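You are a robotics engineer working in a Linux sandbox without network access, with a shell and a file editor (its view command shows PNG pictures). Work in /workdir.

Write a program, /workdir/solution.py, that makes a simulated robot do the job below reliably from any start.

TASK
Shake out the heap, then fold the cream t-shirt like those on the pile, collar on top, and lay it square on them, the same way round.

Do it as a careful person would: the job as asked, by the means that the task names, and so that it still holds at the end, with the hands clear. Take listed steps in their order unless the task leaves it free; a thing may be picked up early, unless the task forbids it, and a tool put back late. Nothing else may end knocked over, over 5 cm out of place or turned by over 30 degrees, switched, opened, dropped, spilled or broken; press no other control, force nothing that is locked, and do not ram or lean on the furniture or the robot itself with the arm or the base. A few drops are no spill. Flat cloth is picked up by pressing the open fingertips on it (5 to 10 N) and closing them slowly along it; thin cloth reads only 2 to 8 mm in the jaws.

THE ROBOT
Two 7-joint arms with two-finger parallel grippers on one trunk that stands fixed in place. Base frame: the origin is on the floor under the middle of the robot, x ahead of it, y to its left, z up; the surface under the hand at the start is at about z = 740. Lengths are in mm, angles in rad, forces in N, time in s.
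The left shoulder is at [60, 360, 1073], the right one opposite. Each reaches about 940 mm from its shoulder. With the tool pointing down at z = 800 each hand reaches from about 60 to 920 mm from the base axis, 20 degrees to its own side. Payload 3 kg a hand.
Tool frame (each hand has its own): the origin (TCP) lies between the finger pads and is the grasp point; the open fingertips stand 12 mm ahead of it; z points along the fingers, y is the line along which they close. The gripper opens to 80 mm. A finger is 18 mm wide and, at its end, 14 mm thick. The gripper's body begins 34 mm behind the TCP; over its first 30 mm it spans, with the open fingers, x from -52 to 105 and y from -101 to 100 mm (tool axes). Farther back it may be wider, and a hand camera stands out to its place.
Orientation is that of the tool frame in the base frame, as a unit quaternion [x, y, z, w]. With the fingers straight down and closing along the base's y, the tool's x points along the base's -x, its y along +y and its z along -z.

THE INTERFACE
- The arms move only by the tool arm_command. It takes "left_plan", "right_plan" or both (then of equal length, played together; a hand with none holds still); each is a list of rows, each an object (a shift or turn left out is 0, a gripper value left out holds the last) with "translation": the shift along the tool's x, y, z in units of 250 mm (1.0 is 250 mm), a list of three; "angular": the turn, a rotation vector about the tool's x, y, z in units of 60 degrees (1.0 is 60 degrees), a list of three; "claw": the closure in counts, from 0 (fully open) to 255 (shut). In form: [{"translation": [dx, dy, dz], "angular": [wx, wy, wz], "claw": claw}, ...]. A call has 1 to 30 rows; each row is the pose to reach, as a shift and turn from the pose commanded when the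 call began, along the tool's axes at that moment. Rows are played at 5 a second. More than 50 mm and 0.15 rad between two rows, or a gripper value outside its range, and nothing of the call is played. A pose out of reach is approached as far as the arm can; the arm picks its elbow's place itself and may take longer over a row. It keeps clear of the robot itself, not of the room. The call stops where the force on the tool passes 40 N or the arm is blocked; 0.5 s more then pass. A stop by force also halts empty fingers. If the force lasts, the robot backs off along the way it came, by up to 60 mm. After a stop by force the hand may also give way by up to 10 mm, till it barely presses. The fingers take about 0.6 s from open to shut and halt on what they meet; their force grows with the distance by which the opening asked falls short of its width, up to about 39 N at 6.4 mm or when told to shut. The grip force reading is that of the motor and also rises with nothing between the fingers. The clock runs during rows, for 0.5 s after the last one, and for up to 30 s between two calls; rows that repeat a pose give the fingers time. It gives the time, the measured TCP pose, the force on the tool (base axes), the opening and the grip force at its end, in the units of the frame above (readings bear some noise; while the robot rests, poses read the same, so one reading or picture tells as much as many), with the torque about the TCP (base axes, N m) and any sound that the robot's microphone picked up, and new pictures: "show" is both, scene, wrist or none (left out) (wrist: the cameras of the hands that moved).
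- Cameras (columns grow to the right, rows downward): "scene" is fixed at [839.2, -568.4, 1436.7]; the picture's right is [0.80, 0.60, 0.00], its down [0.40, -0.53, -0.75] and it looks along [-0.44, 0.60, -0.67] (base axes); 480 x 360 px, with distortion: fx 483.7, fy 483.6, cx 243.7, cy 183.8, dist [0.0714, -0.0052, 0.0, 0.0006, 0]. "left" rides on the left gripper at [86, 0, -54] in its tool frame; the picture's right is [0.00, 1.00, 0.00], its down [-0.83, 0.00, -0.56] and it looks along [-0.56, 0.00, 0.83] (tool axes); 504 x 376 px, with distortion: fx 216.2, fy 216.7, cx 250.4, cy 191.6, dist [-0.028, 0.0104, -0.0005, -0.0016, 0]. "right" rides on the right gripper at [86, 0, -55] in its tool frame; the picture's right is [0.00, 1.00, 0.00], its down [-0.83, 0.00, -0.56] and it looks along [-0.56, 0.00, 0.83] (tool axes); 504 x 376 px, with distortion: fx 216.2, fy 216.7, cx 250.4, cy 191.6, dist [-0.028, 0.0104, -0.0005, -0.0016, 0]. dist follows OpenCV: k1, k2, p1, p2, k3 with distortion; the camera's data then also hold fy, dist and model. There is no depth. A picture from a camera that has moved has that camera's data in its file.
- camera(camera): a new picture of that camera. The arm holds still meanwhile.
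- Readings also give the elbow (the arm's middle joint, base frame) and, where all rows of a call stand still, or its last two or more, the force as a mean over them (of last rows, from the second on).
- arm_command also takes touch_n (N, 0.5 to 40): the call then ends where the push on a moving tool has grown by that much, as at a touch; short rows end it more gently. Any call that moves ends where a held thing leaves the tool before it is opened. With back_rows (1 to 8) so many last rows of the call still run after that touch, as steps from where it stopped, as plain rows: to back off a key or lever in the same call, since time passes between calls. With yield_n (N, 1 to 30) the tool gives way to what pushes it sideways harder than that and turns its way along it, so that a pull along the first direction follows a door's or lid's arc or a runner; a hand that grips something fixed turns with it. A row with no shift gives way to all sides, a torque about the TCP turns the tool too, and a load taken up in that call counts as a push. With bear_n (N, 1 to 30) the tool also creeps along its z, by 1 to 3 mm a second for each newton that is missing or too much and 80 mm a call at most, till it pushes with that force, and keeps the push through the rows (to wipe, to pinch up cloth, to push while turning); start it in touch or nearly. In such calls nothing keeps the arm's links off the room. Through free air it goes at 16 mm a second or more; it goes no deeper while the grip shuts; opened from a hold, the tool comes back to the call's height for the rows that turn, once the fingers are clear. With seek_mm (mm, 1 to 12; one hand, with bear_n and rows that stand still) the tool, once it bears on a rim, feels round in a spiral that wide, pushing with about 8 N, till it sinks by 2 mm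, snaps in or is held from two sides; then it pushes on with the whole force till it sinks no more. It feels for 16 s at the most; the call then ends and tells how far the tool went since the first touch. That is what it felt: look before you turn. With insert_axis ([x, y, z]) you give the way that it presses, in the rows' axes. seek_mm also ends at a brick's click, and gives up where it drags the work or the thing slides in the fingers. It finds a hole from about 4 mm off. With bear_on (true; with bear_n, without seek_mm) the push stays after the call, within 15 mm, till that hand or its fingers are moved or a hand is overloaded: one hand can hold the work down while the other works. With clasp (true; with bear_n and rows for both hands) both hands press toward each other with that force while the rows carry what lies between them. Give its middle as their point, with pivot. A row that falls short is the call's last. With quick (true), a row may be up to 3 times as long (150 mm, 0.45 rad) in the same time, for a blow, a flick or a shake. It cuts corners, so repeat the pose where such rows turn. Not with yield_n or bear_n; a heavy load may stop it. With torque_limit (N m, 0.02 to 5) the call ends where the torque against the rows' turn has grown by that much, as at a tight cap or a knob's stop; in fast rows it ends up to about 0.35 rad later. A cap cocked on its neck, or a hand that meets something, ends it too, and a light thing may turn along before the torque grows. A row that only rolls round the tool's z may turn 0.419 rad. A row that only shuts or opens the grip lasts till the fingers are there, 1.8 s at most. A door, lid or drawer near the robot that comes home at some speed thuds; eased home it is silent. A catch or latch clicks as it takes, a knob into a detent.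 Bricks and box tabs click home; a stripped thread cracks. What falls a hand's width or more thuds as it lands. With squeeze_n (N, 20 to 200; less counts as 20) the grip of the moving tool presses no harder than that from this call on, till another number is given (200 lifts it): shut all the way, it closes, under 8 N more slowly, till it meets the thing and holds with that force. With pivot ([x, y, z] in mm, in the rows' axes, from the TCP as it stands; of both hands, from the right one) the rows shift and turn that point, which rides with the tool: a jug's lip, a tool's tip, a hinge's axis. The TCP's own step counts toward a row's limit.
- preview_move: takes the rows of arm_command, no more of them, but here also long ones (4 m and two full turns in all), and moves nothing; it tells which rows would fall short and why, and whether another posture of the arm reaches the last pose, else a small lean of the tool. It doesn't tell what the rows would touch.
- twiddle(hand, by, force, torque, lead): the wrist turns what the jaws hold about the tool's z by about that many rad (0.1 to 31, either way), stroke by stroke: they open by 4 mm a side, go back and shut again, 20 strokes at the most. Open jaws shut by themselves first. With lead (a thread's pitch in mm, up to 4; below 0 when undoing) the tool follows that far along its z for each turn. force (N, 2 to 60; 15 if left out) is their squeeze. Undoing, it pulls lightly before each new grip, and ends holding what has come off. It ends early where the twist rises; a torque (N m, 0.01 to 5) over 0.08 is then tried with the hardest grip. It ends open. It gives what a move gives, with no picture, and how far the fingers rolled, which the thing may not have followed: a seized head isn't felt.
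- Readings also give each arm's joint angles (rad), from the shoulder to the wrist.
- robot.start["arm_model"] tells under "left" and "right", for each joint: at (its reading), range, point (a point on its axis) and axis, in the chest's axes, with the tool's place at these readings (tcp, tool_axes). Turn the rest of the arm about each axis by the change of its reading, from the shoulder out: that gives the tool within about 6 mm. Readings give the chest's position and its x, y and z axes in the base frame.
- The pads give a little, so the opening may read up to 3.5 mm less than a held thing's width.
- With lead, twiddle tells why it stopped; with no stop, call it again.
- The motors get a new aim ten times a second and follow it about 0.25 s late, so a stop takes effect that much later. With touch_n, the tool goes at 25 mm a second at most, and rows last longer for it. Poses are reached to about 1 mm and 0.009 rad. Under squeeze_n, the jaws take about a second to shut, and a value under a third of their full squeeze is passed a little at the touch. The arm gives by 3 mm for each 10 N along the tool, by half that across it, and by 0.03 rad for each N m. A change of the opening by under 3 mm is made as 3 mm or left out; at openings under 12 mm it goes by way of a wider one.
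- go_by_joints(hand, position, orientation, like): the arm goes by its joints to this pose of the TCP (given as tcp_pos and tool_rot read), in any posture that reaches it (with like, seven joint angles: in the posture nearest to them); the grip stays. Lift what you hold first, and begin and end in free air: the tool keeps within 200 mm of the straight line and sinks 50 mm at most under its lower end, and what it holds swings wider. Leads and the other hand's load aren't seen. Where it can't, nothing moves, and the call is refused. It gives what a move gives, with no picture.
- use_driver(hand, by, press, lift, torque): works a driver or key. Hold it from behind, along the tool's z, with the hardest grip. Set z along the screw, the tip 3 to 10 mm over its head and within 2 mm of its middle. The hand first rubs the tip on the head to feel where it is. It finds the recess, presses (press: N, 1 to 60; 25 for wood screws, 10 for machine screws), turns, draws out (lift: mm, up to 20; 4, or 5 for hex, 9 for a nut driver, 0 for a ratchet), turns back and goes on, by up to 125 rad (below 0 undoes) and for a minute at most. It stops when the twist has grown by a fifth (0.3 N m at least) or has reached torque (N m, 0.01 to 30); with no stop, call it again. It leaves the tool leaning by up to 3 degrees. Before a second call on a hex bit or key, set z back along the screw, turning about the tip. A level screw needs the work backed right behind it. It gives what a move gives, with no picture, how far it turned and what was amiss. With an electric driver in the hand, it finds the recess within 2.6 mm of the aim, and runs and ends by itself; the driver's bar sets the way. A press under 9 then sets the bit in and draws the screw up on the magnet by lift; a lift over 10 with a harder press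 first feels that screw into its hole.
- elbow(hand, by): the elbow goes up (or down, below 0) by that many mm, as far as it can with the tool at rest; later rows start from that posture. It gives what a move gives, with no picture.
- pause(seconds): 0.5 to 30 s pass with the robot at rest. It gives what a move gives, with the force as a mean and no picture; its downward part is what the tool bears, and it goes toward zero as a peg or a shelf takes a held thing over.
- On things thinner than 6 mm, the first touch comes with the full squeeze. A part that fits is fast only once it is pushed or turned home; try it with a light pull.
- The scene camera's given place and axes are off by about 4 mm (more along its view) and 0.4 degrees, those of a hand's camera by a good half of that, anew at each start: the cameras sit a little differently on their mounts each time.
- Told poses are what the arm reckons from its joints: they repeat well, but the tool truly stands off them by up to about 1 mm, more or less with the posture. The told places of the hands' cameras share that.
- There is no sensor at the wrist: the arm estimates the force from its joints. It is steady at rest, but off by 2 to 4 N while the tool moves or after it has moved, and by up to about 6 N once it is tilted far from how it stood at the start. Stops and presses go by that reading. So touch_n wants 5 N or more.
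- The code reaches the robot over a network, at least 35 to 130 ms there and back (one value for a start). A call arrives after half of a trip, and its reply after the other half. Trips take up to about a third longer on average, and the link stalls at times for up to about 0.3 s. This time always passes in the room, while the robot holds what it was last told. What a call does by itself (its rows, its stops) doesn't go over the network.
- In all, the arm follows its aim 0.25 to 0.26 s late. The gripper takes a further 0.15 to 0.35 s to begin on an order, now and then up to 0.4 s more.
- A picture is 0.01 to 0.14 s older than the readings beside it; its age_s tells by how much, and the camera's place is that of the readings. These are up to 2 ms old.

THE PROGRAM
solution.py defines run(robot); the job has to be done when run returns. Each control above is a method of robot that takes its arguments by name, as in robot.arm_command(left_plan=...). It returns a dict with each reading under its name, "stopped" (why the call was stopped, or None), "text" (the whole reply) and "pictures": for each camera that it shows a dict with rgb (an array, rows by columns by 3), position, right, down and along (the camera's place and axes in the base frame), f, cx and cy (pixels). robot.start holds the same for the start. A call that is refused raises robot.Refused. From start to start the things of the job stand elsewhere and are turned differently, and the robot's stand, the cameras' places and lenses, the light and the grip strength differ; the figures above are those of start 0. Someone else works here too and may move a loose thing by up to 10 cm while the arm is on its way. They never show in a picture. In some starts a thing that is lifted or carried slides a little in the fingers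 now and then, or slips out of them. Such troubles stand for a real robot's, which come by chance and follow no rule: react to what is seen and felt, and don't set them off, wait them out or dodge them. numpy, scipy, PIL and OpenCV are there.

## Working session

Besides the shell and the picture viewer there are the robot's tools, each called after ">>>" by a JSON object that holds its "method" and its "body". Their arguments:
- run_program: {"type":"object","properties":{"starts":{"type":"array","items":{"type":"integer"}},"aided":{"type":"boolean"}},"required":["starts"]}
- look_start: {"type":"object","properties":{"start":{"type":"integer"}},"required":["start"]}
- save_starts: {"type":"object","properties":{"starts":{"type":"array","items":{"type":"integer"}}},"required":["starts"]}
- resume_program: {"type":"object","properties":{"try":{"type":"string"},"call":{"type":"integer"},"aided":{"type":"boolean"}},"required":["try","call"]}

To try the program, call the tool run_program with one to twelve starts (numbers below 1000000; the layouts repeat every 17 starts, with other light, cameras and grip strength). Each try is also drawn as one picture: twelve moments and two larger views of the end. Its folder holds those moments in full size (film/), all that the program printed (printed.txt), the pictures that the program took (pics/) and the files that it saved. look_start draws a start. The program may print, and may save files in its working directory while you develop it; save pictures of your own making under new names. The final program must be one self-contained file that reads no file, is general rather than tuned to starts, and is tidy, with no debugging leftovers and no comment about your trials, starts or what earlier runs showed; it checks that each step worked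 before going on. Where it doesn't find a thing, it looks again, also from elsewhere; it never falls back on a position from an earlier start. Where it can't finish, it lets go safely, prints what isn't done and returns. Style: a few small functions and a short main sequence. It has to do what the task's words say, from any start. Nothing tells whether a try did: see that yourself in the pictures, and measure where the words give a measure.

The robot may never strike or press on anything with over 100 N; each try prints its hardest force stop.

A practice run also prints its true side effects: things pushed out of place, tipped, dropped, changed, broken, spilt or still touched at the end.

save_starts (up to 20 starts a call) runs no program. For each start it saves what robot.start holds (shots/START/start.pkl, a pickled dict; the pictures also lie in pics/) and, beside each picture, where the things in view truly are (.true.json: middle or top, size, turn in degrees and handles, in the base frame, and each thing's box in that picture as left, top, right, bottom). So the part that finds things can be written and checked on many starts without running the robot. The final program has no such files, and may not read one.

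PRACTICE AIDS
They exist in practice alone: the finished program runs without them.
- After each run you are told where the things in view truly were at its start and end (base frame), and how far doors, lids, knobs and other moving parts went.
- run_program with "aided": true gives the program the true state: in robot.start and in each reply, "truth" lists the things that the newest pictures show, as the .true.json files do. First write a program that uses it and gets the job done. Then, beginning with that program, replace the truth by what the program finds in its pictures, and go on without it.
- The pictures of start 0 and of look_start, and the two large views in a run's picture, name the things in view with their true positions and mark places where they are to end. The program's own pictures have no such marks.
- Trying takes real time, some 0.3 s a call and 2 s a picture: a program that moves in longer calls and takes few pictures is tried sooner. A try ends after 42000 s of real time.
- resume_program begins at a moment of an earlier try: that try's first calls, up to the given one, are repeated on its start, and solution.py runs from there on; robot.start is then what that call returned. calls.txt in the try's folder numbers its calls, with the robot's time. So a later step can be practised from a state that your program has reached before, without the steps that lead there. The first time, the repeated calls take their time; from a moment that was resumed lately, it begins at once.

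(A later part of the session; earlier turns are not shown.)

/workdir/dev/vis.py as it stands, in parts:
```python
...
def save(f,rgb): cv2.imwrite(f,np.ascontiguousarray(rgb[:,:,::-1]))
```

```bash
cd /workdir; cat src/4_plan.py
```

```text
# ---------------------------------------------------------------- planning

SHOULDER_GRIP, HEM_GRIP, STRIP_GRIP = 72, 468, 80
FOLD_LINE = np.array([[98, 45], [91, 470]], float)


def pair(half, v):
    """Points for the left and the right hand on both sides of the shirt's middle."""
    return np.array([[half, v], [-half, v]], float)


def excess(value, limit):
    return np.maximum(value - limit, 0) ** 2


class Table:
    """The free part of the table, between the pile and the other things, and what is known of the shirt on it."""

    def __init__(self, front, left, pile, shirt):
        self.front, self.left, self.pile, self.shirt = front, left, pile, shirt
        self.wall, self.pile_home, self.loaded = front + TABLE_DEPTH, None, False
        self.handle, self.trust, self.openings = shirt - [0, 2000], 0.25, 0
        self.ends, self.missed = None, []

    def off_pile(self, points):
        return off_pile(points, self.pile)

    def margin(self, points):
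        x, y = np.moveaxis(points, -1, 0)
        edges = [x - self.front + 18, self.wall - x, self.left + 15 - y, y - self.pile[1]]
        return np.min(edges + [self.off_pile(points)], 0)

    def middle(self):
        return vec(self.front + TABLE_DEPTH / 2, (self.pile[1] + PILE_WIDTH / 2 + self.left) / 2)

    def free(self):
        """Where in a top view cloth can only be the shirt."""
        return (self.margin(GRID) > 0) & (GRID[..., 1] < self.left - 4) & (self.off_pile(GRID) > 22)

    def expect(self, shirt, handle, ends=None):
        """Note where the shirt lies, and about where there is an end for the left hand alone, or one for each hand."""
        self.shirt, self.handle, self.ends, self.trust = shirt, handle, ends, 0.8

    def way_out(self, points, pushing):
        """The shift that takes points clear of the wall, the other things, the table and, unless pushing it, the pile."""
        x, y, z = points.T
        ground = TABLE if pushing else np.interp(self.off_pile(points[:, :2]), [8, 24], [PILE_TOP, TABLE])
        room = [self.wall - x, self.left - 5 + 2 * np.maximum(z - OTHER_THINGS_TOP, 0) - y, z - ground - 2.7]
        return np.minimum(np.min(room, 1), 0) * [1, 1, -1]

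    def cramped(self, points, low=True):
        """How much room a hand lacks at these places, on the table or high above it."""
        x, y = np.moveaxis(points, -1, 0)
        lacks = [x + 115 - self.wall, y + 140 - self.left, 68 - self.off_pile(points)] if low else [x + 100 - self.wall]
        return np.maximum(lacks, 0).sum(0)

    def tip_cost(self, points):
        misses = sum(norm(points - tip) < 80 for tip in self.missed)
        return self.trust * norm(points - self.handle) + 3 * self.cramped(points) + 150 * misses

    def find_grip(self, mask, cost):
        """An end of the shirt, or a place further in where a hand lacks room there, and the heading into the cloth."""
        tip, inward = find_tip(mask, cost)
        places = tip + np.arange(0, 50, 5)[:, None] * way(inward)
        return places[np.argmin(self.cramped(places) + 0.3 * norm(places - tip))], inward

    def crowding(self, outline, poses):
        margin = self.margin(place(outline, poses)).min(-1)
        return 3 * excess(40, margin) + 30 * excess(15, margin)

    def strain(self, points, low=True, stretch=0):
        """How awkward it is to have the left and the right hand at these pairs of points."""
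        total = 0
        for k, h in enumerate(HANDS):
            p = points[..., k, :]
            arm, other = p - ARM_BASE[h][:2], points[..., 1 - k, :] - ARM_BASE[h][:2]
            share = np.clip((arm * other).sum(-1) / norm(arm) ** 2, 0, 1)
            far = norm(arm) - (stretch if low else 60)
            total += 0.05 * excess(far, 680) + 2 * excess(far, 785) + 0.3 * excess(370 if low else 320, norm(arm))
            total += 3 * excess(280, norm(arm)) + 12 * self.cramped(p, low) ** 2
            gap, wanted = norm(other - share[..., None] * arm), np.minimum(250, norm(other - arm))
            total += 0.1 * excess(wanted, gap) + 5 * excess(0.8 * wanted, gap)
        return total

    def within_reach(self, points):
        """Whether the left and the right hand can take these two points without crossing."""
        return points[0, 1] - points[1, 1] > -60 and self.strain(points) < 25000 and self.cramped(points).max() < 12

    def poses(self, nearest=420):
        return grid(self.front + np.arange(nearest, 590, 10), np.arange(self.pile[1], self.left, 12), np.arange(-40, 41, 5)).reshape(-1, 3)


def fold_grip(side, order, inset=0):
    """The ends of the fold line on one side of the shirt; order 1 gives the shoulder's end to the left hand."""
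    return (FOLD_LINE[::order] - [inset, 0]) * [side, 1]


FOLDS = [(side, order) for side in (1, -1) for order in (1, -1)]


def plan_strip(table, fold, room):
    """The cost of the best place to lay the strip with this fold, and that place."""
    poses = table.poses()
    cost = table.crowding(trace(rectangle(270, 10, SHIRT_LENGTH) - [30 * fold[0], 0], 50), poses)
    cost += room.crowding(trace(rectangle(PILE_WIDTH, 10, SHIRT_LENGTH), 25), poses)
    cost += table.strain(place(fold_grip(*fold), poses), stretch=20) + table.strain(place(fold_grip(*fold, 230), poses), low=False)
    cost += room.strain(place(pair(STRIP_GRIP, SHIRT_LENGTH / 2), poses)) + 0.5 * poses[:, 2] ** 2
    return cost.min(), poses[np.argmin(cost)]


def plan_flat(table):
    """Where to spread the shirt so that it lies free and the hands can get at a fold line."""
    poses = table.poses()
    half = np.vstack([NECK_TO_SLEEVE[2:5], [[215, 110], [195, 210], [HALF_BODY, 350], [HALF_BODY, SHIRT_LENGTH]]])
    cost = table.crowding(np.vstack([half, half * [-1, 1]]), poses)
    cost += table.strain(place(pair(156, HEM_GRIP), poses)) + table.strain(place(pair(156, 0), poses), low=False)
    cost += np.min([table.strain(place(fold_grip(*fold), poses)) + plan_strip(table, fold, table)[0] for fold in FOLDS], 0)
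    return poses[np.argmin(cost)]


def plan_stretch(table):
    """Where to end with the hands when laying down the shirt that hangs between two of its ends."""
    poses = table.poses(340)
    cost = table.crowding(trace(rectangle(370, 0, 390), 50), poses) + table.strain(place(pair(245, -10), poses))
    cost += table.strain(place(pair(260, 400), poses), low=False) + table.strain(place(pair(156, 360), poses))
    return poses[np.argmin(cost + 0.5 * poses[:, 2] ** 2)]


def overreach(pile):
    """How far the left hand falls short of laying the shirt on a pile with this pose."""
    far, near = np.moveaxis(reach("left", place([[STRIP_GRIP, -135], [STRIP_GRIP, 99]], pile)), -1, 0)
    return np.maximum(far - 855, near - 800)


def pushed(pile, target, share=1.0):
    """The pile's pose part way along the arc on which a push at the middle of its side brings it to the target."""
    chord = target - pile[:2]
    push = pile[2] + 90 * np.sign(wrap(heading(chord) - pile[2]))
    bend = wrap(heading(chord) - push)
    length = norm(chord) * share * np.sinc(bend * share / 180) / np.sinc(bend / 180)
    middle = pile[:2] + length[..., None] * way(push + bend * share)
    return np.concatenate([middle, (pile[2] + 2 * bend * share)[..., None]], -1)


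def plan_pile(table, stretch):
    """The nearest pose to slide the pile to where both hands can work on it, the left one stretching so much."""
    targets = table.pile[:2] + grid(np.arange(-160, 161, 8), np.arange(40, 330, 8)).reshape(-1, 2)
    poses = pushed(table.pile, targets)
    length, turn = norm(targets - table.pile[:2]), abs(poses[:, 2] - table.pile[2])
    cost = length + excess(overreach(poses), stretch) + excess(turn, length / 4.5) + excess(abs(poses[:, 2]), 35)
    return poses[np.argmin(cost + excess(table.front + 170, targets[:, 0]))]


def astray(poses, home):
    """How far piles with these poses are shifted and turned from their place; 1 is as far as they may be."""
    return np.hypot(norm(poses[..., :2] - home[:2]) / 50, wrap(poses[..., 2] - home[2]) / 30)


def plan_return(table):
    """Where to push the pile so that it comes closest to its old place and heading."""
    targets = table.pile_home[:2] + grid(range(-40, 41, 4), range(-40, 41, 4)).reshape(-1, 2)
    return targets[np.argmin(astray(pushed(table.pile, targets), table.pile_home))]


def plan_fold(table, flat):
    """The fold line to take, the pose of the strip, and the pose that the pile needs for the strip to be laid on it."""
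    piles = [plan_pile(table, stretch) for stretch in (0, 25, 50)] if overreach(table.pile) > 20 else [table.pile]
    choices = []
    for fold, pile in ((fold, pile) for fold in FOLDS for pile in piles):
        cost, strip = plan_strip(table, fold, Table(table.front, table.left, pile, table.shirt))
        choices.append((cost + table.strain(place(fold_grip(*fold), flat)) + 2 * excess(overreach(pile), 0), fold, strip, pile))
    return min(choices, key=lambda choice: choice[0])[1:]
```

```bash
cd /workdir; cat src/5_steps.py
```

```text
# ---------------------------------------------------------------- looking at the table

def survey(arms):
    """Find the table's front edge, the pile, the heap, and where the other things begin."""
    for aside in (0, 60, -60):
        pics = arms.pictures({"left": (vec(370, 330 + aside, 1150), tool(0, 8, 180)),
                              "right": (vec(440, -300 + aside, 1150), tool(0, 10, 180))})
        front, view = find_front_edge(pics), View(pics)
        things = patches(view.footprint & (GRID[..., 0] > front + 10) & (GRID[..., 0] < front + 600), 600)
        is_cloth = [np.median(view.yellow[t]) < 0.16 and np.median(view.light[t]) > 0.1 and area(t) > 12000 for t in things]
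        shirts = sorted((t for t, cloth in zip(things, is_cloth) if cloth), key=lambda t: np.sum(t & view.leaves))
        if len(shirts) == 2:
            heap, pile = (GRID[t].mean(0) for t in shirts)
            starts = [GRID[t][:, 1].min() for t, cloth in zip(things, is_cloth) if not cloth]
            return Table(front, min([y for y in starts if y > heap[1] + 100] + [700]), look_at_pile(arms, pile)[0], heap)
    raise Setback("the heap and the pile were not found")


def look_at_pile(arms, near, loaded=False):
    """The pose, width and length of the pile's top, with or without the shirt, seen from straight above."""
    for _ in range(3):
        idle = {"left": parked("left", near)} if norm(arms.position("left")[:2] - near) < 380 else {}
        view = View(arms.pictures({"right": (at(near + [20, 0], 1080), tool(0, 20, 180))}, **idle), PILE_TOP + 20 * loaded)
        found = find_folded(view, near)
        if norm(found[0][:2] - near) < 60:
            break
        near = found[0][:2]
    return found


def locate_pile(arms, table, expected):
    """Note the pile's pose as it is seen, or as expected where loose cloth blurs its outline."""
    pose, width, length = look_at_pile(arms, expected[:2], table.loaded)
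    table.pile = pose if width < PILE_WIDTH + 45 and length < PILE_LENGTH + 35 else expected


def look_at_shirt(arms, table):
    """The view of the shirt from both sides and the patch that it covers. If it is not on the table, it is on the pile."""
    for height in (1080, 1160):
        spots = vec(np.clip(table.shirt[0] - 20, 470, 560), table.shirt[1]) + [[0, 190], [0, -190]]
        view = View(arms.pictures({h: (at(p, height), tool(heading(table.shirt - p))) for h, p in zip(HANDS, spots)}))
        cloth, expected = view.cloth & table.free(), table.shirt
        table.loaded = not patches(cloth, LEAST_CLOTH)
        table.shirt = table.middle() if table.loaded else GRID[patch_near(cloth, expected)].mean(0)
        if norm(table.shirt - expected) < 130 and not table.loaded:
            break
    return view, patch_near(cloth, table.shirt)


def parked(hand, work):
    """A place and attitude that keep an idle hand out of the other's way."""
    return vec(450, SIDE[hand] * max(300, SIDE[hand] * work[1] + 330), 1120), tool(-45 * SIDE[hand])


# ---------------------------------------------------------------- shaking out

TRAIL = -85


def take_tips(arms, **tips):
    """Close the fingers round ends of the shirt, each given as its place and the heading into the cloth."""
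    yaws = {h: inward if reach(h, tip) < 795 else heading(ARM_BASE[h][:2] - tip) for h, (tip, inward) in tips.items()}
    arms.pinch({h: (at(tips[h][0], TABLE), tool(yaws[h])) for h in tips}, 52, {h: 4 * way(yaws[h]) for h in tips}, press=None)
    arms.tighten(tips)


def put_down(arms, table, hand):
    """Draw the shirt onto the free table with one hand, from right to left."""
    end = vec(560, min(max(table.pile[1] + 400, 0), table.left - 220, 200))
    start = arms.position(hand)
    arms.go({hand: (at(start, max(start[2], 1000)),), OTHER[hand]: parked(OTHER[hand], max(start, end, key=lambda p: -SIDE[hand] * p[1]))},
            {hand: (at(end - [0, 200], max(start[2] - 100, 1000)), tool(-90 * SIDE[hand]))}, {hand: (at(end, 778),)})
    arms.release([hand])
    table.loaded = False
    table.expect(end - [0, 150], end - [0, 400])


def shake_by_tip(arms, table, twist):
    """The left hand lifts the shirt by one end and shakes it; the end that trails last goes to the right hand."""
    spot = vec(550, min(max(30, table.pile[1] + 260), table.left - 320))

    def hang(back, z, lean):
        return at(spot - back * way(TRAIL), z), tool(twist, lean, -45)

    arms.go(arms.shifted(["left"], [0, 0, 200]), {"left": hang(30, 1400, 45), "right": parked("right", spot)})
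    arms.shake(["left"], [0, 0, -110], 2)
    arms.go({"left": hang(30, 1250, 35)}, {"left": hang(230, 1070, 25)}, step=35)
    view = View(arms.pictures({"right": (at(spot + 150 * way(TRAIL), 1040), tool(TRAIL + 180))}))
    mask = patch_near(view.cloth & table.free() & (norm(GRID - spot) < 220), spot)
    take_tips(arms, right=table.find_grip(mask, lambda points: 3 * table.cramped(points) - 2 * points @ way(TRAIL)))


def lay_stretched(arms, table):
    """Stretch the shirt between the hands, shake it and draw it onto the table; if it is held by the hem, spread it."""
    plan = plan_stretch(table)

    def held(half, v, z, splay):
        return facing(place(pair(half, v), plan), z, splay)

    arms.go(arms.shifted([h for h in HANDS if arms.position(h)[2] < 900], [0, 0, 150]), held(min(arms.span() / 2, 205), 280, 1175, 20))
    arms.go(held(260, 280, 1175, 20), touch_n=8)
    half = arms.span() / 2
    if half < HALF_BODY:
        return spread(arms, table, HEM_GRIP, 0, slack=12)
    arms.shake(HANDS, at(70 * way(plan[2]), 0), 1)
    arms.go(held(half, 400, 1175, 15), held(half, 385, 1125, 15), held(half - 5, 80, 835, 12), held(half - 20, 0, 775, 10))
    arms.release(HANDS)
    shirt, *ends = place([[0, 150], [half, 0], [90, 400]], plan)
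    table.expect(shirt, ends[1 - table.openings % 2], ends)


def open_up(arms, table, lie):
    """Take the shirt by an end, shake it and lay it down stretched between two ends."""
    if lie.best_end() is not None:
        table.expect(table.shirt, lie.best_end())
    tip = table.find_grip(lie.footprint, table.tip_cost)
    hand = "left" if reach("left", tip[0]) < 868 else "right"
    arms.go({OTHER[hand]: parked(OTHER[hand], tip[0])})
    table.missed.append(tip[0])
    take_tips(arms, **{hand: tip})
    table.missed.clear()
    if hand == "right":
        put_down(arms, table, hand)
        table.expect(table.shirt, table.shirt + [0, 240])
    else:
        table.openings += 1
        shake_by_tip(arms, table, (-10, -86, -170)[table.openings % 3])
        lay_stretched(arms, table)


def two_ends(table, lie):
    """Grips for both hands on the cuffs, or else on two corners of the stretched shirt, if there are any within reach."""
    if lie.shows_sleeve:
        ends, slack = lie.cuffs(), 90
    elif table.ends and not lie.shows_hem and area(lie.mask) > 60000:
        ends, slack = table.ends, 330
    else:
        return None
    tips = [table.find_grip(lie.footprint, lambda points: norm(points - end)) for end in ends]
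    places = np.array([tip for tip, _ in tips])
    if norm(places - ends).max() < slack and norm(places[0] - places[1]) > 210 and table.within_reach(places):
        return dict(zip(HANDS, tips))


def hem_edge(mask, pose, side):
    """A point on the hem's edge, a finger's width from its corner."""
    out = way(pose[2] + 180)
    for u in range(160, 100, -5):
        aim = place([u * side, SHIRT_LENGTH], pose)[0]
        edge = edge_from(mask, aim - 55 * out, out)
        if norm(edge - aim) < 32 and sample(distance(mask), edge[None] - 31 * out)[0] < -17:
            return edge
    raise Setback("a corner of the hem is not where it should be")


def spread(arms, table, grip, free_end, slack=-2):
    """Shake the shirt, held across this far from its collar, and lay it out from its free end, the collar away from the robot."""
    half = arms.span() / 2 - slack
    plan, length, sign = plan_flat(table), abs(grip - free_end), np.sign(grip - free_end)
    onward = -sign * way(plan[2])

    def held(run, height, splay=20, lean=0):
        return facing(place(pair(half, free_end + sign * run), plan), TABLE + height, splay, -lean * onward)

    arms.go(arms.shifted(HANDS, [0, 0, 120]), held(300, length + 57), held(160, length + 82))
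    arms.shake(HANDS, at(70 * onward, 0), 2)
    arms.go(held(-4, length + 42), held(16, length - 8), held(length - 40, 50, 10, 3), held(length, 32, 6, 5), step=42)
    arms.release(HANDS)
    shirt, *ends = place([[0, SHIRT_LENGTH / 2], *pair(HALF_BODY, SHIRT_LENGTH)], plan)
    table.expect(shirt, ends[0], ends)


def spread_by_hem(arms, table, lie):
    pose, ahead = lie.by_hem, way(lie.by_hem[2])
    arms.pinch({h: (at(hem_edge(lie.mask, pose, SIDE[h]) + 8 * ahead, TABLE), tool(pose[2] - 90 * SIDE[h])) for h in HANDS},
               40, dict.fromkeys(HANDS, 17 * ahead))
    spread(arms, table, HEM_GRIP, 0)


def spread_by_shoulders(arms, table, lie):
    pose, ahead = lie.by_shoulders, way(lie.by_shoulders[2])
    grips = [edge_from(lie.mask, p, ahead) - 24 * ahead for p in place(pair(150, 150), pose)]
    arms.pinch({h: (at(p, TABLE), tool(pose[2])) for h, p in zip(HANDS, grips)},
               44, {h: 15 * way(pose[2] - 90 * SIDE[h]) for h in HANDS})
    spread(arms, table, SHOULDER_GRIP, SHIRT_LENGTH + 6)


def shake_out(arms, table, afresh):
    """Shake, stretch and spread the shirt until it lies smooth, front up and collar away; tells how it lies then."""
    spreads = stretches = 0
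    while arms.has_time():
        lie = Lie(*look_at_shirt(arms, table))
        if lie.is_smooth(0.4 * spreads) and not afresh:
            return lie
        may_face_up = lie.face > 0 or not (spreads or lie.shows_shoulders)
        promising = lie.shows_hem and may_face_up and spreads < 4 and not afresh
        tips = two_ends(table, lie) if stretches < 3 and not table.missed and not afresh else None
        if promising and spreads % 2 and lie.shows_shoulders and table.within_reach(place(pair(150, SHOULDER_GRIP), lie.by_shoulders)):
            spread_by_shoulders(arms, table, lie)
        elif promising and table.within_reach(place(pair(156, HEM_GRIP), lie.by_hem)):
            spread_by_hem(arms, table, lie)
        elif tips:
            take_tips(arms, **tips)
            lay_stretched(arms, table)
        else:
            open_up(arms, table, lie)
        spreads, stretches, afresh = spreads + 1 if promising else 0, stretches + 1 if tips else 0, False
    raise Setback("the shirt does not lie smooth")


# ---------------------------------------------------------------- folding

# The fold line's way: how far inward from its last place, its height, its skew and the hands' lean.
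DRAPE = [(21, 410, 8, 0), (26, 375, 8, 0), (186, 210, 8, 0), (216, 190, 8, 0),
         (142, 172, 5.5, 15), (53, 81, 2, 15), (5, 38, 0, 15), (-3, 30, 0, 15)]


def fold_sides(arms, table, lie, fold, plan):
    """Lift the shirt by one fold line and drape it to and fro, so that both sides end up under the middle."""
    (side, order), mask, pose = fold, lie.mask, lie.by_shoulders
    shoulder, hem = place(FOLD_LINE * [side, 1] + [[0, 100], [0, -100]], pose)
    ahead = way(pose[2])
    ends = np.array([edge_from(mask, shoulder, ahead) - 22 * ahead, edge_from(mask, hem, -ahead) + 20 * ahead])[::order]
    arms.pinch(facing(ends, TABLE), 44)
    half = norm(ends[0] - ends[1]) / 2 + 3

    def held(base, inset, height, skew=0, lean=0):
        line = place(fold_grip(*fold, inset), base).mean(0) + np.outer([order, -order], half * way(base[2] - side * skew))
        return facing(line, TABLE + height, 0, lean * way(base[2] - 90 * side))

    arms.go(held(pose, 30, 120), held(pose, 60, 260), held(pose, 50, 410), held(plan, *DRAPE[0]), rest=2)
    arms.go(*(held(plan, *point) for point in DRAPE[1:]), step=35)
    arms.release(HANDS)
    table.shirt = place([0, SHIRT_LENGTH / 2], plan)[0]


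def check_strip(arms, table, guess):
    """The pose of the middle of the shirt with its sides folded under, and its edges there."""
    mask = look_at_shirt(arms, table)[1]
    pose, width, length = find_box(mask, guess[2])
    edges = np.array([edge_from(mask, pose[:2], way(pose[2] + 90 * SIDE[h])) for h in HANDS])
    table.expect(table.shirt, place([100, 250], pose)[0])
    is_even = abs(norm(edges[0] - edges[1]) - STRIP_WIDTH) < 20 and width < STRIP_WIDTH + 26 and area(mask) > 0.87 * width * length
    if not is_even or abs(length - SHIRT_LENGTH) > 22:
        raise Setback("the sides are not folded under neatly")
    return pose, edges


def lay_on_pile(arms, table, strip, edges):
    """Lift the strip across its middle, which folds it in half, and draw it onto the pile."""
    grips = edges - np.outer([20, -20], way(strip[2] + 90))
    for opening in (60, 66, 72):
        arms.pinch(facing(grips, TABLE, 4), opening, press=opening / 12 + 4)
        if opening == 72 or all(arms.reading[h + "_width"] > 5.4 for h in HANDS):
            break
        arms.release(HANDS)
    half = norm(grips[0] - grips[1]) / 2 + 2

    def held(v, height, lean=0):
        return facing(place(pair(half, v), table.pile), PILE_TOP + height, 15, lean * way(table.pile[2]))

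    arms.go(facing(grips, 860, 8), facing(grips, PILE_TOP + 285, 15), held(-135, 285), rest=2)
    table.loaded = True
    arms.go(held(-135, 235), held(81, 52, 10), held(99, 36, 15), step=35)
    arms.release(HANDS)


def check_stack(arms, table):
    """Check that the folded shirt covers the pile squarely and the right way round."""
    pose, width, length = look_at_pile(arms, table.pile[:2], loaded=True)
    oversize = vec(width - PILE_WIDTH, length - PILE_LENGTH)
    overhang = np.abs(local(pose[:2], table.pile)) + oversize / 2
    if overhang.max() > 21 or abs(oversize).max() > 25 or abs(wrap(pose[2] - table.pile[2])) > 8:
        raise Setback("the shirt does not lie square on the pile")


def take_off(arms, table):
    """Draw a shirt that lies badly on the pile back onto the table."""
    table.loaded = False
    arms.go({"left": parked("left", table.pile)})
    arms.pinch({"right": (at(place([30, 40], table.pile)[0], PILE_TOP + 30), tool(table.pile[2] + 90))}, 60)
    put_down(arms, table, "right")
    locate_pile(arms, table, table.pile)


def slide_pile(arms, table, target):
    """Push the pile along the table with the backs of the open fingers; leaning keeps the hand off a shirt on top."""
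    side, lean = 90 * np.sign(wrap(heading(target - table.pile[:2]) - table.pile[2])), 25 * table.loaded

    def beside(share, gap, z):
        pose = pushed(table.pile, target, share)
        push = pose[2] + side
        p = pose[:2] - way(push) * (117 + lean / 7 + gap)
        return {"right": (at(p, z), tool(push + (180 if side < 0 else 0), lean, push), OPEN)}

    low = TABLE + 16.5
    if table.pile_home is None:
        table.pile_home = table.pile
    try:
        arms.go({**beside(0, 45, 930), "left": parked("left", beside(0, 45, 0)["right"][0] + [0, 80, 0])}, beside(0, 35, 800))
        arms.go(beside(0, 35, low), step=12)
        arms.go(*(beside(share, 0, low) for share in np.linspace(0, 1, 7)), step=14, turn=0.06, pushing=True)
        arms.go(beside(1, 35, low + 12), beside(1, 60, 930), pushing=True)
    except Setback as setback:
        print("Setback:", setback)
        arms.go(arms.shifted(["right"], [0, 0, 150]))
    locate_pile(arms, table, pushed(table.pile, target))


def return_pile(arms, table):
    """Push the pile back if it has been slid away; tells whether it is in its place."""
    for _ in range(3):
        if table.pile_home is None or astray(table.pile, table.pile_home) < 0.7:
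            return True
        slide_pile(arms, table, plan_return(table))
    return astray(table.pile, table.pile_home) < 1


# ---------------------------------------------------------------- the job

def fold_and_stack(arms, table, afresh):
    return_pile(arms, table)
    if table.loaded:
        take_off(arms, table)
    lie = shake_out(arms, table, afresh)
    fold, plan, work = plan_fold(table, lie.by_shoulders)
    fold_sides(arms, table, lie, fold, plan)
    strip = check_strip(arms, table, plan)
    locate_pile(arms, table, table.pile)
    for _ in range(2):
        if overreach(table.pile) > max(overreach(work), 0) + 20:
            slide_pile(arms, table, work[:2])
            strip = check_strip(arms, table, plan)
    lay_on_pile(arms, table, *strip)
    check_stack(arms, table)
    return True


def let_go(arms):
    """Open the hands and lift them clear; a shirt that hangs from them is first laid on the free table."""
    for hand in HANDS:
        if arms.holds(hand) and arms.position(hand)[2] > 850:
            arms.release([OTHER[hand]])
            put_down(arms, arms.table, hand)
    arms.release(HANDS)


def attempt(step, arms, *details):
    """The result of a step, or None after a setback, with the hands emptied."""
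    try:
        return step(arms, *details)
    except Setback as setback:
        print("Setback:", setback)
    for _ in range(2):
        try:
            return let_go(arms)
        except Setback as setback:
            print("Setback:", setback)


def run(robot):
    arms = Arms(robot)
    table = arms.table = attempt(survey, arms) or attempt(survey, arms)
    if not table:
        return print("Not done: the heap and the pile were not found, so nothing was touched.")
    done = any(attempt(fold_and_stack, arms, table, tries % 3 == 2) for tries in range(15) if arms.has_time(200 * table.loaded))
    if not attempt(return_pile, arms, table):
        print("Not done: the pile is not back in its place.")
    print("The shirt lies folded on the pile." if done else "Not done: the shirt does not lie neatly folded on the pile.")
```

```bash
cd /workdir; cat dev/wrap.py dev/x3.py; cat dev/story.sh dev/brief.sh; bash dev/story.sh 038 282 | cut -c1-220
```

```text
# ================================================================ development harness (not part of the final program)
import sys as _sys, time as _time
_LOG = open("log.txt", "w")
CLOCK_LIMIT = 2000
def log(*a): print(*a, file=_LOG, flush=True)
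def _short(v):
    if isinstance(v, (tuple, list)): return "(" + ", ".join(_short(x) for x in v) + ")"
    if isinstance(v, np.ndarray): return str(np.round(v, 1).tolist()) if v.size < 7 else f"<area {int(v.sum() * 4)}>"
    if isinstance(v, (float, np.floating)): return f"{v:.1f}"
    if isinstance(v, Table): return f"front {v.front} left {v.left} pile {v.pile.round(1)} shirt {v.shirt.round()}"
    return "" if isinstance(v, View) else str(v)
def _traced(name):
    f = globals()[name]
    def wrapped(*a, **k):
        r = f(*a, **k); log("   *", name, _short(r)); return r
    globals()[name] = wrapped
for _n in "survey find_box find_tip find_hem find_collar find_flat plan_flat plan_fold plan_stretch look_at_shirt".split(): _traced(_n)
def _stackf():
    f, st = _sys._getframe(1), []
    while f: st.append(f.f_code.co_name); f = f.f_back
    return st
class _TimeUp(BaseException): pass
class _Proxy:
    def __init__(s, robot): s.r, s.start, s.Refused, s.n, s.clock = robot, robot.start, robot.Refused, 0, 0
    def __getattr__(s, name):
        def call(**k):
            if s.clock > CLOCK_LIMIT + s.start.get("clock", 0): raise _TimeUp
            f, st = _sys._getframe(1), []
            while f: st.append(f.f_code.co_name); f = f.f_back
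            st = [x for x in st[:st.index("run")] if x not in ("play", "go", "wrapped", "<listcomp>", "fold_and_stack", "pictures", "attempt", "<genexpr>", "shake_out")][:2][::-1]
            t = _time.time(); s.n += 1
            try: r = getattr(s.r, name)(**k)
            except s.Refused as e: log(s.n, "REFUSED", name, e); raise
            s.clock = r.get("clock", s.clock)
            try: s.note(name, k, r, st)
            except Exception as e: log("log failed", repr(e))
            return r
        return call
    def note(s, name, k, r, st):
            if name == "camera":
                T = [t for t in r.get("truth", []) if t["name"] == "cream t-shirt"]
                log(s.n, "pic", k["camera"], *[[np.array(c).astype(int).tolist() for c in t["own_corners"] + [t["neck"]]] + [t["top_z"]] for t in T if k["camera"] != "left"],
                    *[("outline", np.array(t["corners"]).astype(int).tolist()) for t in T if "check_stack" in _stackf()],
                    *[(np.round(t["centre"]).tolist(), t["yaw"] + 90) for t in r.get("truth", []) if "folded" in t["name"] and "look_at_pile" in st])
            else:
                hs = [h for h in HANDS if h + "_plan" in k or k.get("hand") == h]
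                log(s.n, f"[{s.clock:.0f}]", "/".join(st), *[f"{h[0]} {np.round(r[h + '_tcp_pos']).astype(int).tolist()} w{r[h + '_width']:.1f} g{r[h + '_finger_force']:.0f} f{norm(np.array(r[h + '_contact_force'])):.0f}" for h in hs], (r["stopped"] or "")[:140], *[l[:200] for l in r["text"].split("\n") if "out of reach" in l])
_cleared = Arms.cleared
def _noting(self, paths, pushing, longest):
    out = _cleared(self, paths, pushing, longest)
    for h, rows in paths.items():
        S = np.array([self.table.way_out(hull(r), pushing) for r in rows]) if self.table else np.zeros((len(rows), 3))
        S[:, 2] *= rows[:, 2] > TABLE + 17
        if abs(S).max() > 3: log("   guard", h, S[np.argmax(norm(S))].round(), "at", rows[np.argmax(norm(S)), :3].round(), [f for f in _stackf() if f not in ("_noting", "play", "go", "_stackf")][0], "rows", len(rows), len(out[h]))
    return out
Arms.cleared = _noting
_run = run
_print = print
def print(*a, **k):
    _print(*a, **k)
    if "file" not in k: log("!!", *a)
def run(robot):
    try: _run(_Proxy(robot))
    except _TimeUp: print("time limit of the harness")

_strip = check_strip
def check_strip(arms, table, guess):
    global look_at_shirt
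    real = look_at_shirt
    def spy(*a):
        r = real(*a); mask = r[1]; pose, width, length = find_box(mask, guess[2])
        E = np.array([[edge_from(mask, place([0, v], pose)[0], way(pose[2] + 90 * SIDE[h])) for h in HANDS] for v in (0, -190, -100, 100, 220)])
        log("   fill", round(area(mask) / width / length, 2), "box", round(width), round(length), "widths at 0,-190,-100,100,220", norm(E[:, 0] - E[:, 1]).round())
        return r
    look_at_shirt = spy
    try: return _strip(arms, table, guess)
    finally: look_at_shirt = real
#!/bin/bash
# story.sh run start: decisions only
grep "pinch.* g[1-9]\|Setback\|stopped\|find_hem\|find_collar\|find_flat\|look_at_shirt (\|find_tip\|fill\|CHECK\|plan_flat" runs/$1_start$2/log.txt | sed 's/the force on the tool passed its limit/FORCE/; s/(the readings.*//; s/, /,/g; s/ *\* look_at_shirt (,<area \([0-9]*\)...>)/LOOK a\1/; s/ *\* find_hem (\[\(.*\)\],\(.*\))/ hem \2/; s/ *\* find_collar (\[.*\],\(.*\))/ col \1/; s/ *\* find_flat (\[.*\],\(.*\))/ flat \1/; s/ *\* find_tip (\(.*\))/ tip \1/; s/ *\* plan_flat/ plan/; s/stopped in row.*changed b.*/taut/; s/open_up\/lay_stretched.*taut/taut/; s/take_tips.pinch/T/' | awk '{ if ($0 ~ /^LOOK|^!!|spread_|fold_sides|lay_on/) printf "\n%s", $0; else printf " |%s", $0 } END {print ""}' | cut -c1-260
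#!/bin/bash
# brief.sh run start [max lines]
grep -v "pic left\|release\|unwind\|survey\|VARIANT\|take_tip r \|take_tip l \|look_at_shirt l\|_shake_pic\|look_at_shirt (\|find_collar\|plan_stretch" runs/$1_start$2/log.txt | sed 's/the force on the tool passed its limit/FORCE/; s/(the readings.*//; s/shake_out\///; s/, /,/g' | awk '!(/pinch/ && / g0 /&& !/FORCE/)' | cut -c1-150 | head -${3:-200}

LOOK a27 | hem 21.5 | flat 24.0 | col 12.4 | tip [597.4,227.5],113.4 |12 [23] T l [596,231,755] w3.8 g40 f0  | tip [599.4,189.8],86.9 |20 [45] T r [601,195,757] w4.4 g16 f11 
LOOK a100 | hem 8.3 | flat 24.0 | col 3.6 | tip [819.7,504.2],-118.3 | tip [521.7,127.4],41.7 |33 [77] T l [817,501,755] w4.1 g40 f1 r [524,130,755] w4.3 g40 f7 
LOOK a128 | hem 2.2 | flat 10.5 | col 4.8
45 [101] spread_by_hem/pinch l [473,448,755] w2.9 g9 f10 r [446,144,755] w2.6 g13 f10  | plan [780.0,300.5,10.0]
LOOK a163 | hem 1.4 | flat 2.5 | col 5.6
57 [143] fold_sides/pinch l [751,204,755] w3.4 g40 f8 r [336,127,755] w3.8 g11 f9 
LOOK a92 |   fill 0.93 box 204 485 widths at 0,-190,-100,100,220 [196. 202. 199. 189. 200.]
69 [172] lay_on_pile/pinch l [507,323,756] w5.0 g40 f8 r [607,203,758] w5.4 g40 f10 
74 [187] lay_on_pile/pinch l [507,322,756] w7.8 g15 f10 r [607,203,758] w7.4 g12 f10 
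```

```bash
cd /workdir; bash dev/brief.sh 038 282 | tail -40; grep -n "survey\|find_box" runs/038_start282/log.txt | cut -c1-200; ls runs/038_start282/pics
```

```text
   * find_hem ([992.0,297.8,2.9],8.3)
   * find_flat ([952.0,257.8,-2.0],24.0)
   * find_tip ([819.7,504.2],-118.3)
   * find_tip ([521.7,127.4],41.7)
33 [77] take_tips/pinch l [817,501,755] w4.1 g40 f1 r [524,130,755] w4.3 g40 f7 
34 [80] lay_stretched l [508,505,1174] w4.1 g40 f2 r [473,99,1174] w4.1 g40 f1 
35 [83] lay_stretched l [514,560,1175] w4.1 g40 f3 r [468,43,1174] w4.1 g40 f6 
36 [85] lay_stretched/shake l [514,559,1175] w4.1 g40 f2 r [469,43,1175] w4.1 g40 f3 
37 [89] lay_stretched l [789,515,775] w4.1 g40 f1 r [750,38,777] w4.1 g40 f3 
42 pic right [[451,471,742],[431,141,750],[745,36,748],[789,549,753],[663,294,746],765.0]
   * find_hem ([923.5,256.0,-4.5],2.2)
   * find_flat ([823.5,304.6,1.4],10.5)
45 [101] spread_by_hem/pinch l [473,448,755] w2.9 g9 f10 r [446,144,755] w2.6 g13 f10 
   * plan_flat [780.0,300.5,10.0]
46 [106] spread_by_hem/spread l [597,422,1287] w2.8 g8 f2 r [650,118,1287] w2.6 g13 f3 
47 [109] spread/shake l [596,422,1287] w2.8 g8 f1 r [650,118,1287] w2.6 g13 f1 
48 [115] spread_by_hem/spread l [293,372,773] w2.8 g8 f1 r [347,66,772] w2.5 g13 f3 
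54 pic right [[271,386,746],[337,59,752],[682,111,745],[640,419,743],[763,306,742],773.0]
   * find_hem ([782.3,305.5,11.0],1.4)
   * find_flat ([772.6,308.5,11.5],2.5)
   * plan_fold ((-1,1),[740.0,432.5,40.0],[592.0,-59.5,21.0])
57 [143] fold_sides/pinch l [751,204,755] w3.4 g40 f8 r [336,127,755] w3.8 g11 f9 
58 [147] fold_sides l [732,367,1148] w3.4 g40 f1 r [448,52,1149] w3.8 g11 f3 
   guard right [0. 0. 7.] at [442.  55. 770.] fold_sides rows 20 20
59 [152] fold_sides l [770,330,770] w3.4 g39 f1 r [442,55,777] w3.8 g11 f3 
64 pic right [[356,141,742],[400,84,745],[634,402,751],[702,305,742],[738,412,742],768.0]
   * find_box ([558.1,260.9,39.8],204.1,485.3)
   fill 0.93 box 204 485 widths at 0,-190,-100,100,220 [196. 202. 199. 189. 200.]
   * find_box ([558.1,260.9,39.8],204.1,485.3)
65 [161] locate_pile/look_at_pile r [612,-60,1081] w77.6 g0 f3 
66 pic right [[356,141,742],[400,84,745],[634,402,751],[702,305,742],[738,412,742],768.0] ([598.0,-57.0,771.0],21.0) ([606.0,-46.0,750.0],19.0)
   * find_box ([590.2,-57.6,18.4],206.8,223.3)
69 [172] lay_on_pile/pinch l [507,323,756] w5.0 g40 f8 r [607,203,758] w5.4 g40 f10 
74 [187] lay_on_pile/pinch l [507,322,756] w7.8 g15 f10 r [607,203,758] w7.4 g12 f10 
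75 [192] lay_on_pile l [692,62,1063] w7.4 g14 f2 r [744,-91,1061] w7.2 g11 f4 
76 [195] lay_on_pile l [471,-12,818] w7.4 g14 f1 r [521,-164,818] w7.1 g10 f4 
79 [202] check_stack/look_at_pile l [449,299,1121] w77.5 g0 f2 r [610,-57,1081] w80.0 g0 f3 
80 pic right [[654,30,788],[698,-70,790],[613,-9,798],[621,-62,787],[678,-7,785],815.0] ('outline',[[429,-2,794],[499,-184,799],[708,-118,793],[623,86
   * find_box ([571.6,-52.2,20.7],222.4,237.0)
!! The shirt lies folded on the pile.
1:1 [3] survey l [370, 330, 1150] w80.0 g0 f0 r [439, -300, 1150] w80.0 g0 f2 
4:4 [6] survey/look_at_pile r [628, -56, 1079] w80.0 g0 f3 
6:   * find_box ([592.0, -59.5, 21.0], 203.8, 226.0)
7:   * survey front 240.0 left 660.0 pile [592.  -59.5  21. ] shirt [556. 332.]
93:   * find_box ([558.1, 260.9, 39.8], 204.1, 485.3)
95:   * find_box ([558.1, 260.9, 39.8], 204.1, 485.3)
98:   * find_box ([590.2, -57.6, 18.4], 206.8, 223.3)
113:   * find_box ([571.6, -52.2, 20.7], 222.4, 237.0)
000_left.json
000_left.png
000_right.json
000_right.png
000_scene.json
000_scene.png
002_left.json
002_left.png
003_right.json
003_right.png
006_right.json
006_right.png
008_left.json
008_left.png
009_right.json
009_right.png
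022_right.json
022_right.png
038_left.json
038_left.png
039_right.json
039_right.png
055_left.json
055_left.png
056_right.json
056_right.png
071_left.json
071_left.png
072_right.json
072_right.png
084_left.json
084_left.png
085_right.json
085_right.png
088_right.json
088_right.png
105_right.json
105_right.png
```

```bash
cd /workdir; for s in 272 274 275 277 279 281 282 283 285 287 288; do echo == $s; grep -B1 "find_box" runs/038_start$s/log.txt | grep -A1 "pic right.*(\[" | grep -v "^--" | sed 's/.*\]\] *//; s/.*pic right \[\[.*\], [0-9.]*\]//; s/(.outline.*\]\])//' | cut -c1-120 | paste - - ; done; python3 -c "
from PIL import Image
ims=[Image.open('runs/038_start282/pics/%s_right.png'%n) for n in ('006','088','105')]
W=Image.new('RGB',(504*3,376))
for i,m in enumerate(ims): W.paste(m,(504*i,0))
W.save('/tmp/a.png')"
```

```text
== 272
 ([543.0, -515.0, 771.0], 9.0) ([555.0, -504.0, 750.0], 6.0)	   * find_box ([540.4, -521.8, 10.0], 200.4, 226.0)
 ([543.0, -515.0, 771.0], 9.0) ([555.0, -504.0, 750.0], 6.0)	   * find_box ([540.3, -521.3, 9.9], 200.7, 226.0)
 ([502.0, -413.0, 771.0], 27.0) ([512.0, -413.0, 750.0], 24.0)	   * find_box ([499.8, -418.6, 26.6], 201.2, 224.5)
) ([502.0, -413.0, 771.0], 27.0) ([512.0, -413.0, 750.0], 24.0)	   * find_box ([499.8, -421.6, 26.6], 212.0, 234.3)
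 ([536.0, -512.0, 771.0], 11.0) ([548.0, -508.0, 750.0], 8.0)	   * find_box ([530.4, -519.8, 10.4], 212.5, 230.8)
== 274
 ([531.0, -205.0, 771.0], -10.0) ([540.0, -210.0, 750.0], -12.0)	   * find_box ([527.2, -204.3, -11.8], 204.3, 225.1)
 ([531.0, -205.0, 771.0], -10.0) ([540.0, -210.0, 750.0], -12.0)	   * find_box ([526.7, -204.4, -10.6], 203.1, 225.4)
) ([531.0, -205.0, 771.0], -10.0) ([540.0, -210.0, 750.0], -12.0)	   * find_box ([525.1, -203.2, -12.1], 211.9, 234.8)
== 275
 ([481.0, -605.0, 771.0], -7.0) ([491.0, -608.0, 750.0], -9.0)	   * find_box ([476.3, -610.3, -7.6], 199.6, 219.5)
 ([481.0, -605.0, 771.0], -7.0) ([491.0, -608.0, 750.0], -9.0)	   * find_box ([475.7, -610.5, -7.1], 199.4, 220.3)
 ([455.0, -438.0, 771.0], 22.0) ([465.0, -436.0, 750.0], 20.0)	   * find_box ([451.2, -443.9, 21.8], 199.1, 221.3)
) ([455.0, -438.0, 771.0], 22.0) ([465.0, -436.0, 750.0], 20.0)	   * find_box ([447.1, -448.3, 18.4], 216.3, 232.1)
 ([478.0, -601.0, 771.0], -7.0) ([485.0, -613.0, 750.0], -10.0)	   * find_box ([463.9, -606.5, -11.6], 217.6, 226.7)
== 277
 ([647.0, -552.0, 771.0], -30.0) ([657.0, -549.0, 750.0], -33.0)	   * find_box ([642.1, -552.5, -31.0], 205.1, 227.8)
 ([647.0, -552.0, 771.0], -30.0) ([657.0, -549.0, 750.0], -33.0)	   * find_box ([641.6, -552.5, -29.7], 204.7, 228.0)
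 ([642.0, -301.0, 771.0], 31.0) ([651.0, -301.0, 750.0], 28.0)	   * find_box ([637.9, -301.9, 28.6], 208.1, 226.8)
) ([642.0, -301.0, 771.0], 31.0) ([651.0, -301.0, 750.0], 28.0)	   * find_box ([630.8, -297.3, 29.4], 236.1, 239.1)
 ([638.0, -544.0, 771.0], -30.0) ([643.0, -547.0, 750.0], -33.0)	   * find_box ([633.3, -537.5, -30.6], 230.2, 238.4)
== 279
 ([482.0, -125.0, 771.0], -21.0) ([492.0, -123.0, 750.0], -24.0)	   * find_box ([481.3, -123.3, -21.8], 204.3, 226.9)
 ([482.0, -125.0, 771.0], -21.0) ([492.0, -123.0, 750.0], -24.0)	   * find_box ([481.6, -123.0, -21.8], 205.0, 227.3)
) ([482.0, -125.0, 771.0], -21.0) ([492.0, -123.0, 750.0], -24.0)	   * find_box ([483.2, -119.9, -25.6], 214.9, 239.8)
== 281
 ([498.0, -287.0, 771.0], 19.0) ([506.0, -275.0, 750.0], 17.0)	   * find_box ([494.6, -295.4, 17.0], 220.4, 226.5)
 ([498.0, -287.0, 771.0], 19.0) ([506.0, -275.0, 750.0], 17.0)	   * find_box ([494.6, -294.8, 18.4], 216.9, 227.1)
) ([498.0, -287.0, 771.0], 19.0) ([506.0, -275.0, 750.0], 17.0)	   * find_box ([497.1, -304.7, 17.8], 225.8, 239.5)
== 282
 ([598.0, -57.0, 771.0], 21.0) ([606.0, -46.0, 750.0], 19.0)	   * find_box ([592.0, -59.5, 21.0], 203.8, 226.0)
 ([598.0, -57.0, 771.0], 21.0) ([606.0, -46.0, 750.0], 19.0)	   * find_box ([590.2, -57.6, 18.4], 206.8, 223.3)
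) ([598.0, -57.0, 771.0], 21.0) ([606.0, -46.0, 750.0], 19.0)	   * find_box ([571.6, -52.2, 20.7], 222.4, 237.0)
== 283
 ([592.0, -210.0, 771.0], 16.0) ([602.0, -197.0, 750.0], 14.0)	   * find_box ([589.5, -205.9, 14.0], 205.2, 222.2)
 ([592.0, -210.0, 771.0], 16.0) ([602.0, -197.0, 750.0], 14.0)	   * find_box ([588.6, -206.4, 14.0], 204.7, 221.2)
) ([592.0, -210.0, 771.0], 16.0) ([602.0, -197.0, 750.0], 14.0)	   * find_box ([588.0, -205.2, 12.9], 218.7, 233.4)
== 285
 ([419.0, -190.0, 771.0], -18.0) ([428.0, -190.0, 750.0], -20.0)	   * find_box ([413.1, -192.7, -18.4], 205.5, 227.7)
 ([419.0, -190.0, 771.0], -18.0) ([428.0, -190.0, 750.0], -20.0)	   * find_box ([413.4, -191.8, -18.4], 206.2, 227.7)
) ([419.0, -190.0, 771.0], -18.0) ([428.0, -190.0, 750.0], -20.0)	   * find_box ([404.7, -200.2, -20.6], 218.6, 232.2)
== 287
 ([552.0, -162.0, 771.0], -15.0) ([562.0, -162.0, 750.0], -18.0)	   * find_box ([547.2, -160.6, -15.9], 203.8, 226.9)
 ([552.0, -162.0, 771.0], -15.0) ([562.0, -162.0, 750.0], -18.0)	   * find_box ([546.8, -161.0, -14.7], 203.9, 226.9)
) ([552.0, -162.0, 771.0], -15.0) ([562.0, -162.0, 750.0], -18.0)	   * find_box ([546.2, -162.7, -13.0], 218.6, 247.3)
== 288
 ([498.0, -436.0, 771.0], -14.0) ([508.0, -438.0, 750.0], -17.0)	   * find_box ([496.7, -437.2, -14.0], 201.8, 225.1)
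 ([498.0, -436.0, 771.0], -14.0) ([508.0, -438.0, 750.0], -17.0)	   * find_box ([496.4, -435.5, -15.3], 203.7, 223.3)
 ([501.0, -360.0, 771.0], 6.0) ([514.0, -357.0, 750.0], 3.0)	   * find_box ([499.9, -360.2, 4.4], 204.0, 223.5)
) ([501.0, -360.0, 771.0], 6.0) ([514.0, -357.0, 750.0], 3.0)	   * find_box ([499.1, -357.9, 2.0], 222.1, 234.8)
 ([492.0, -430.0, 771.0], -17.0) ([501.0, -435.0, 750.0], -20.0)	   * find_box ([491.7, -429.2, -19.9], 221.9, 234.6)
```

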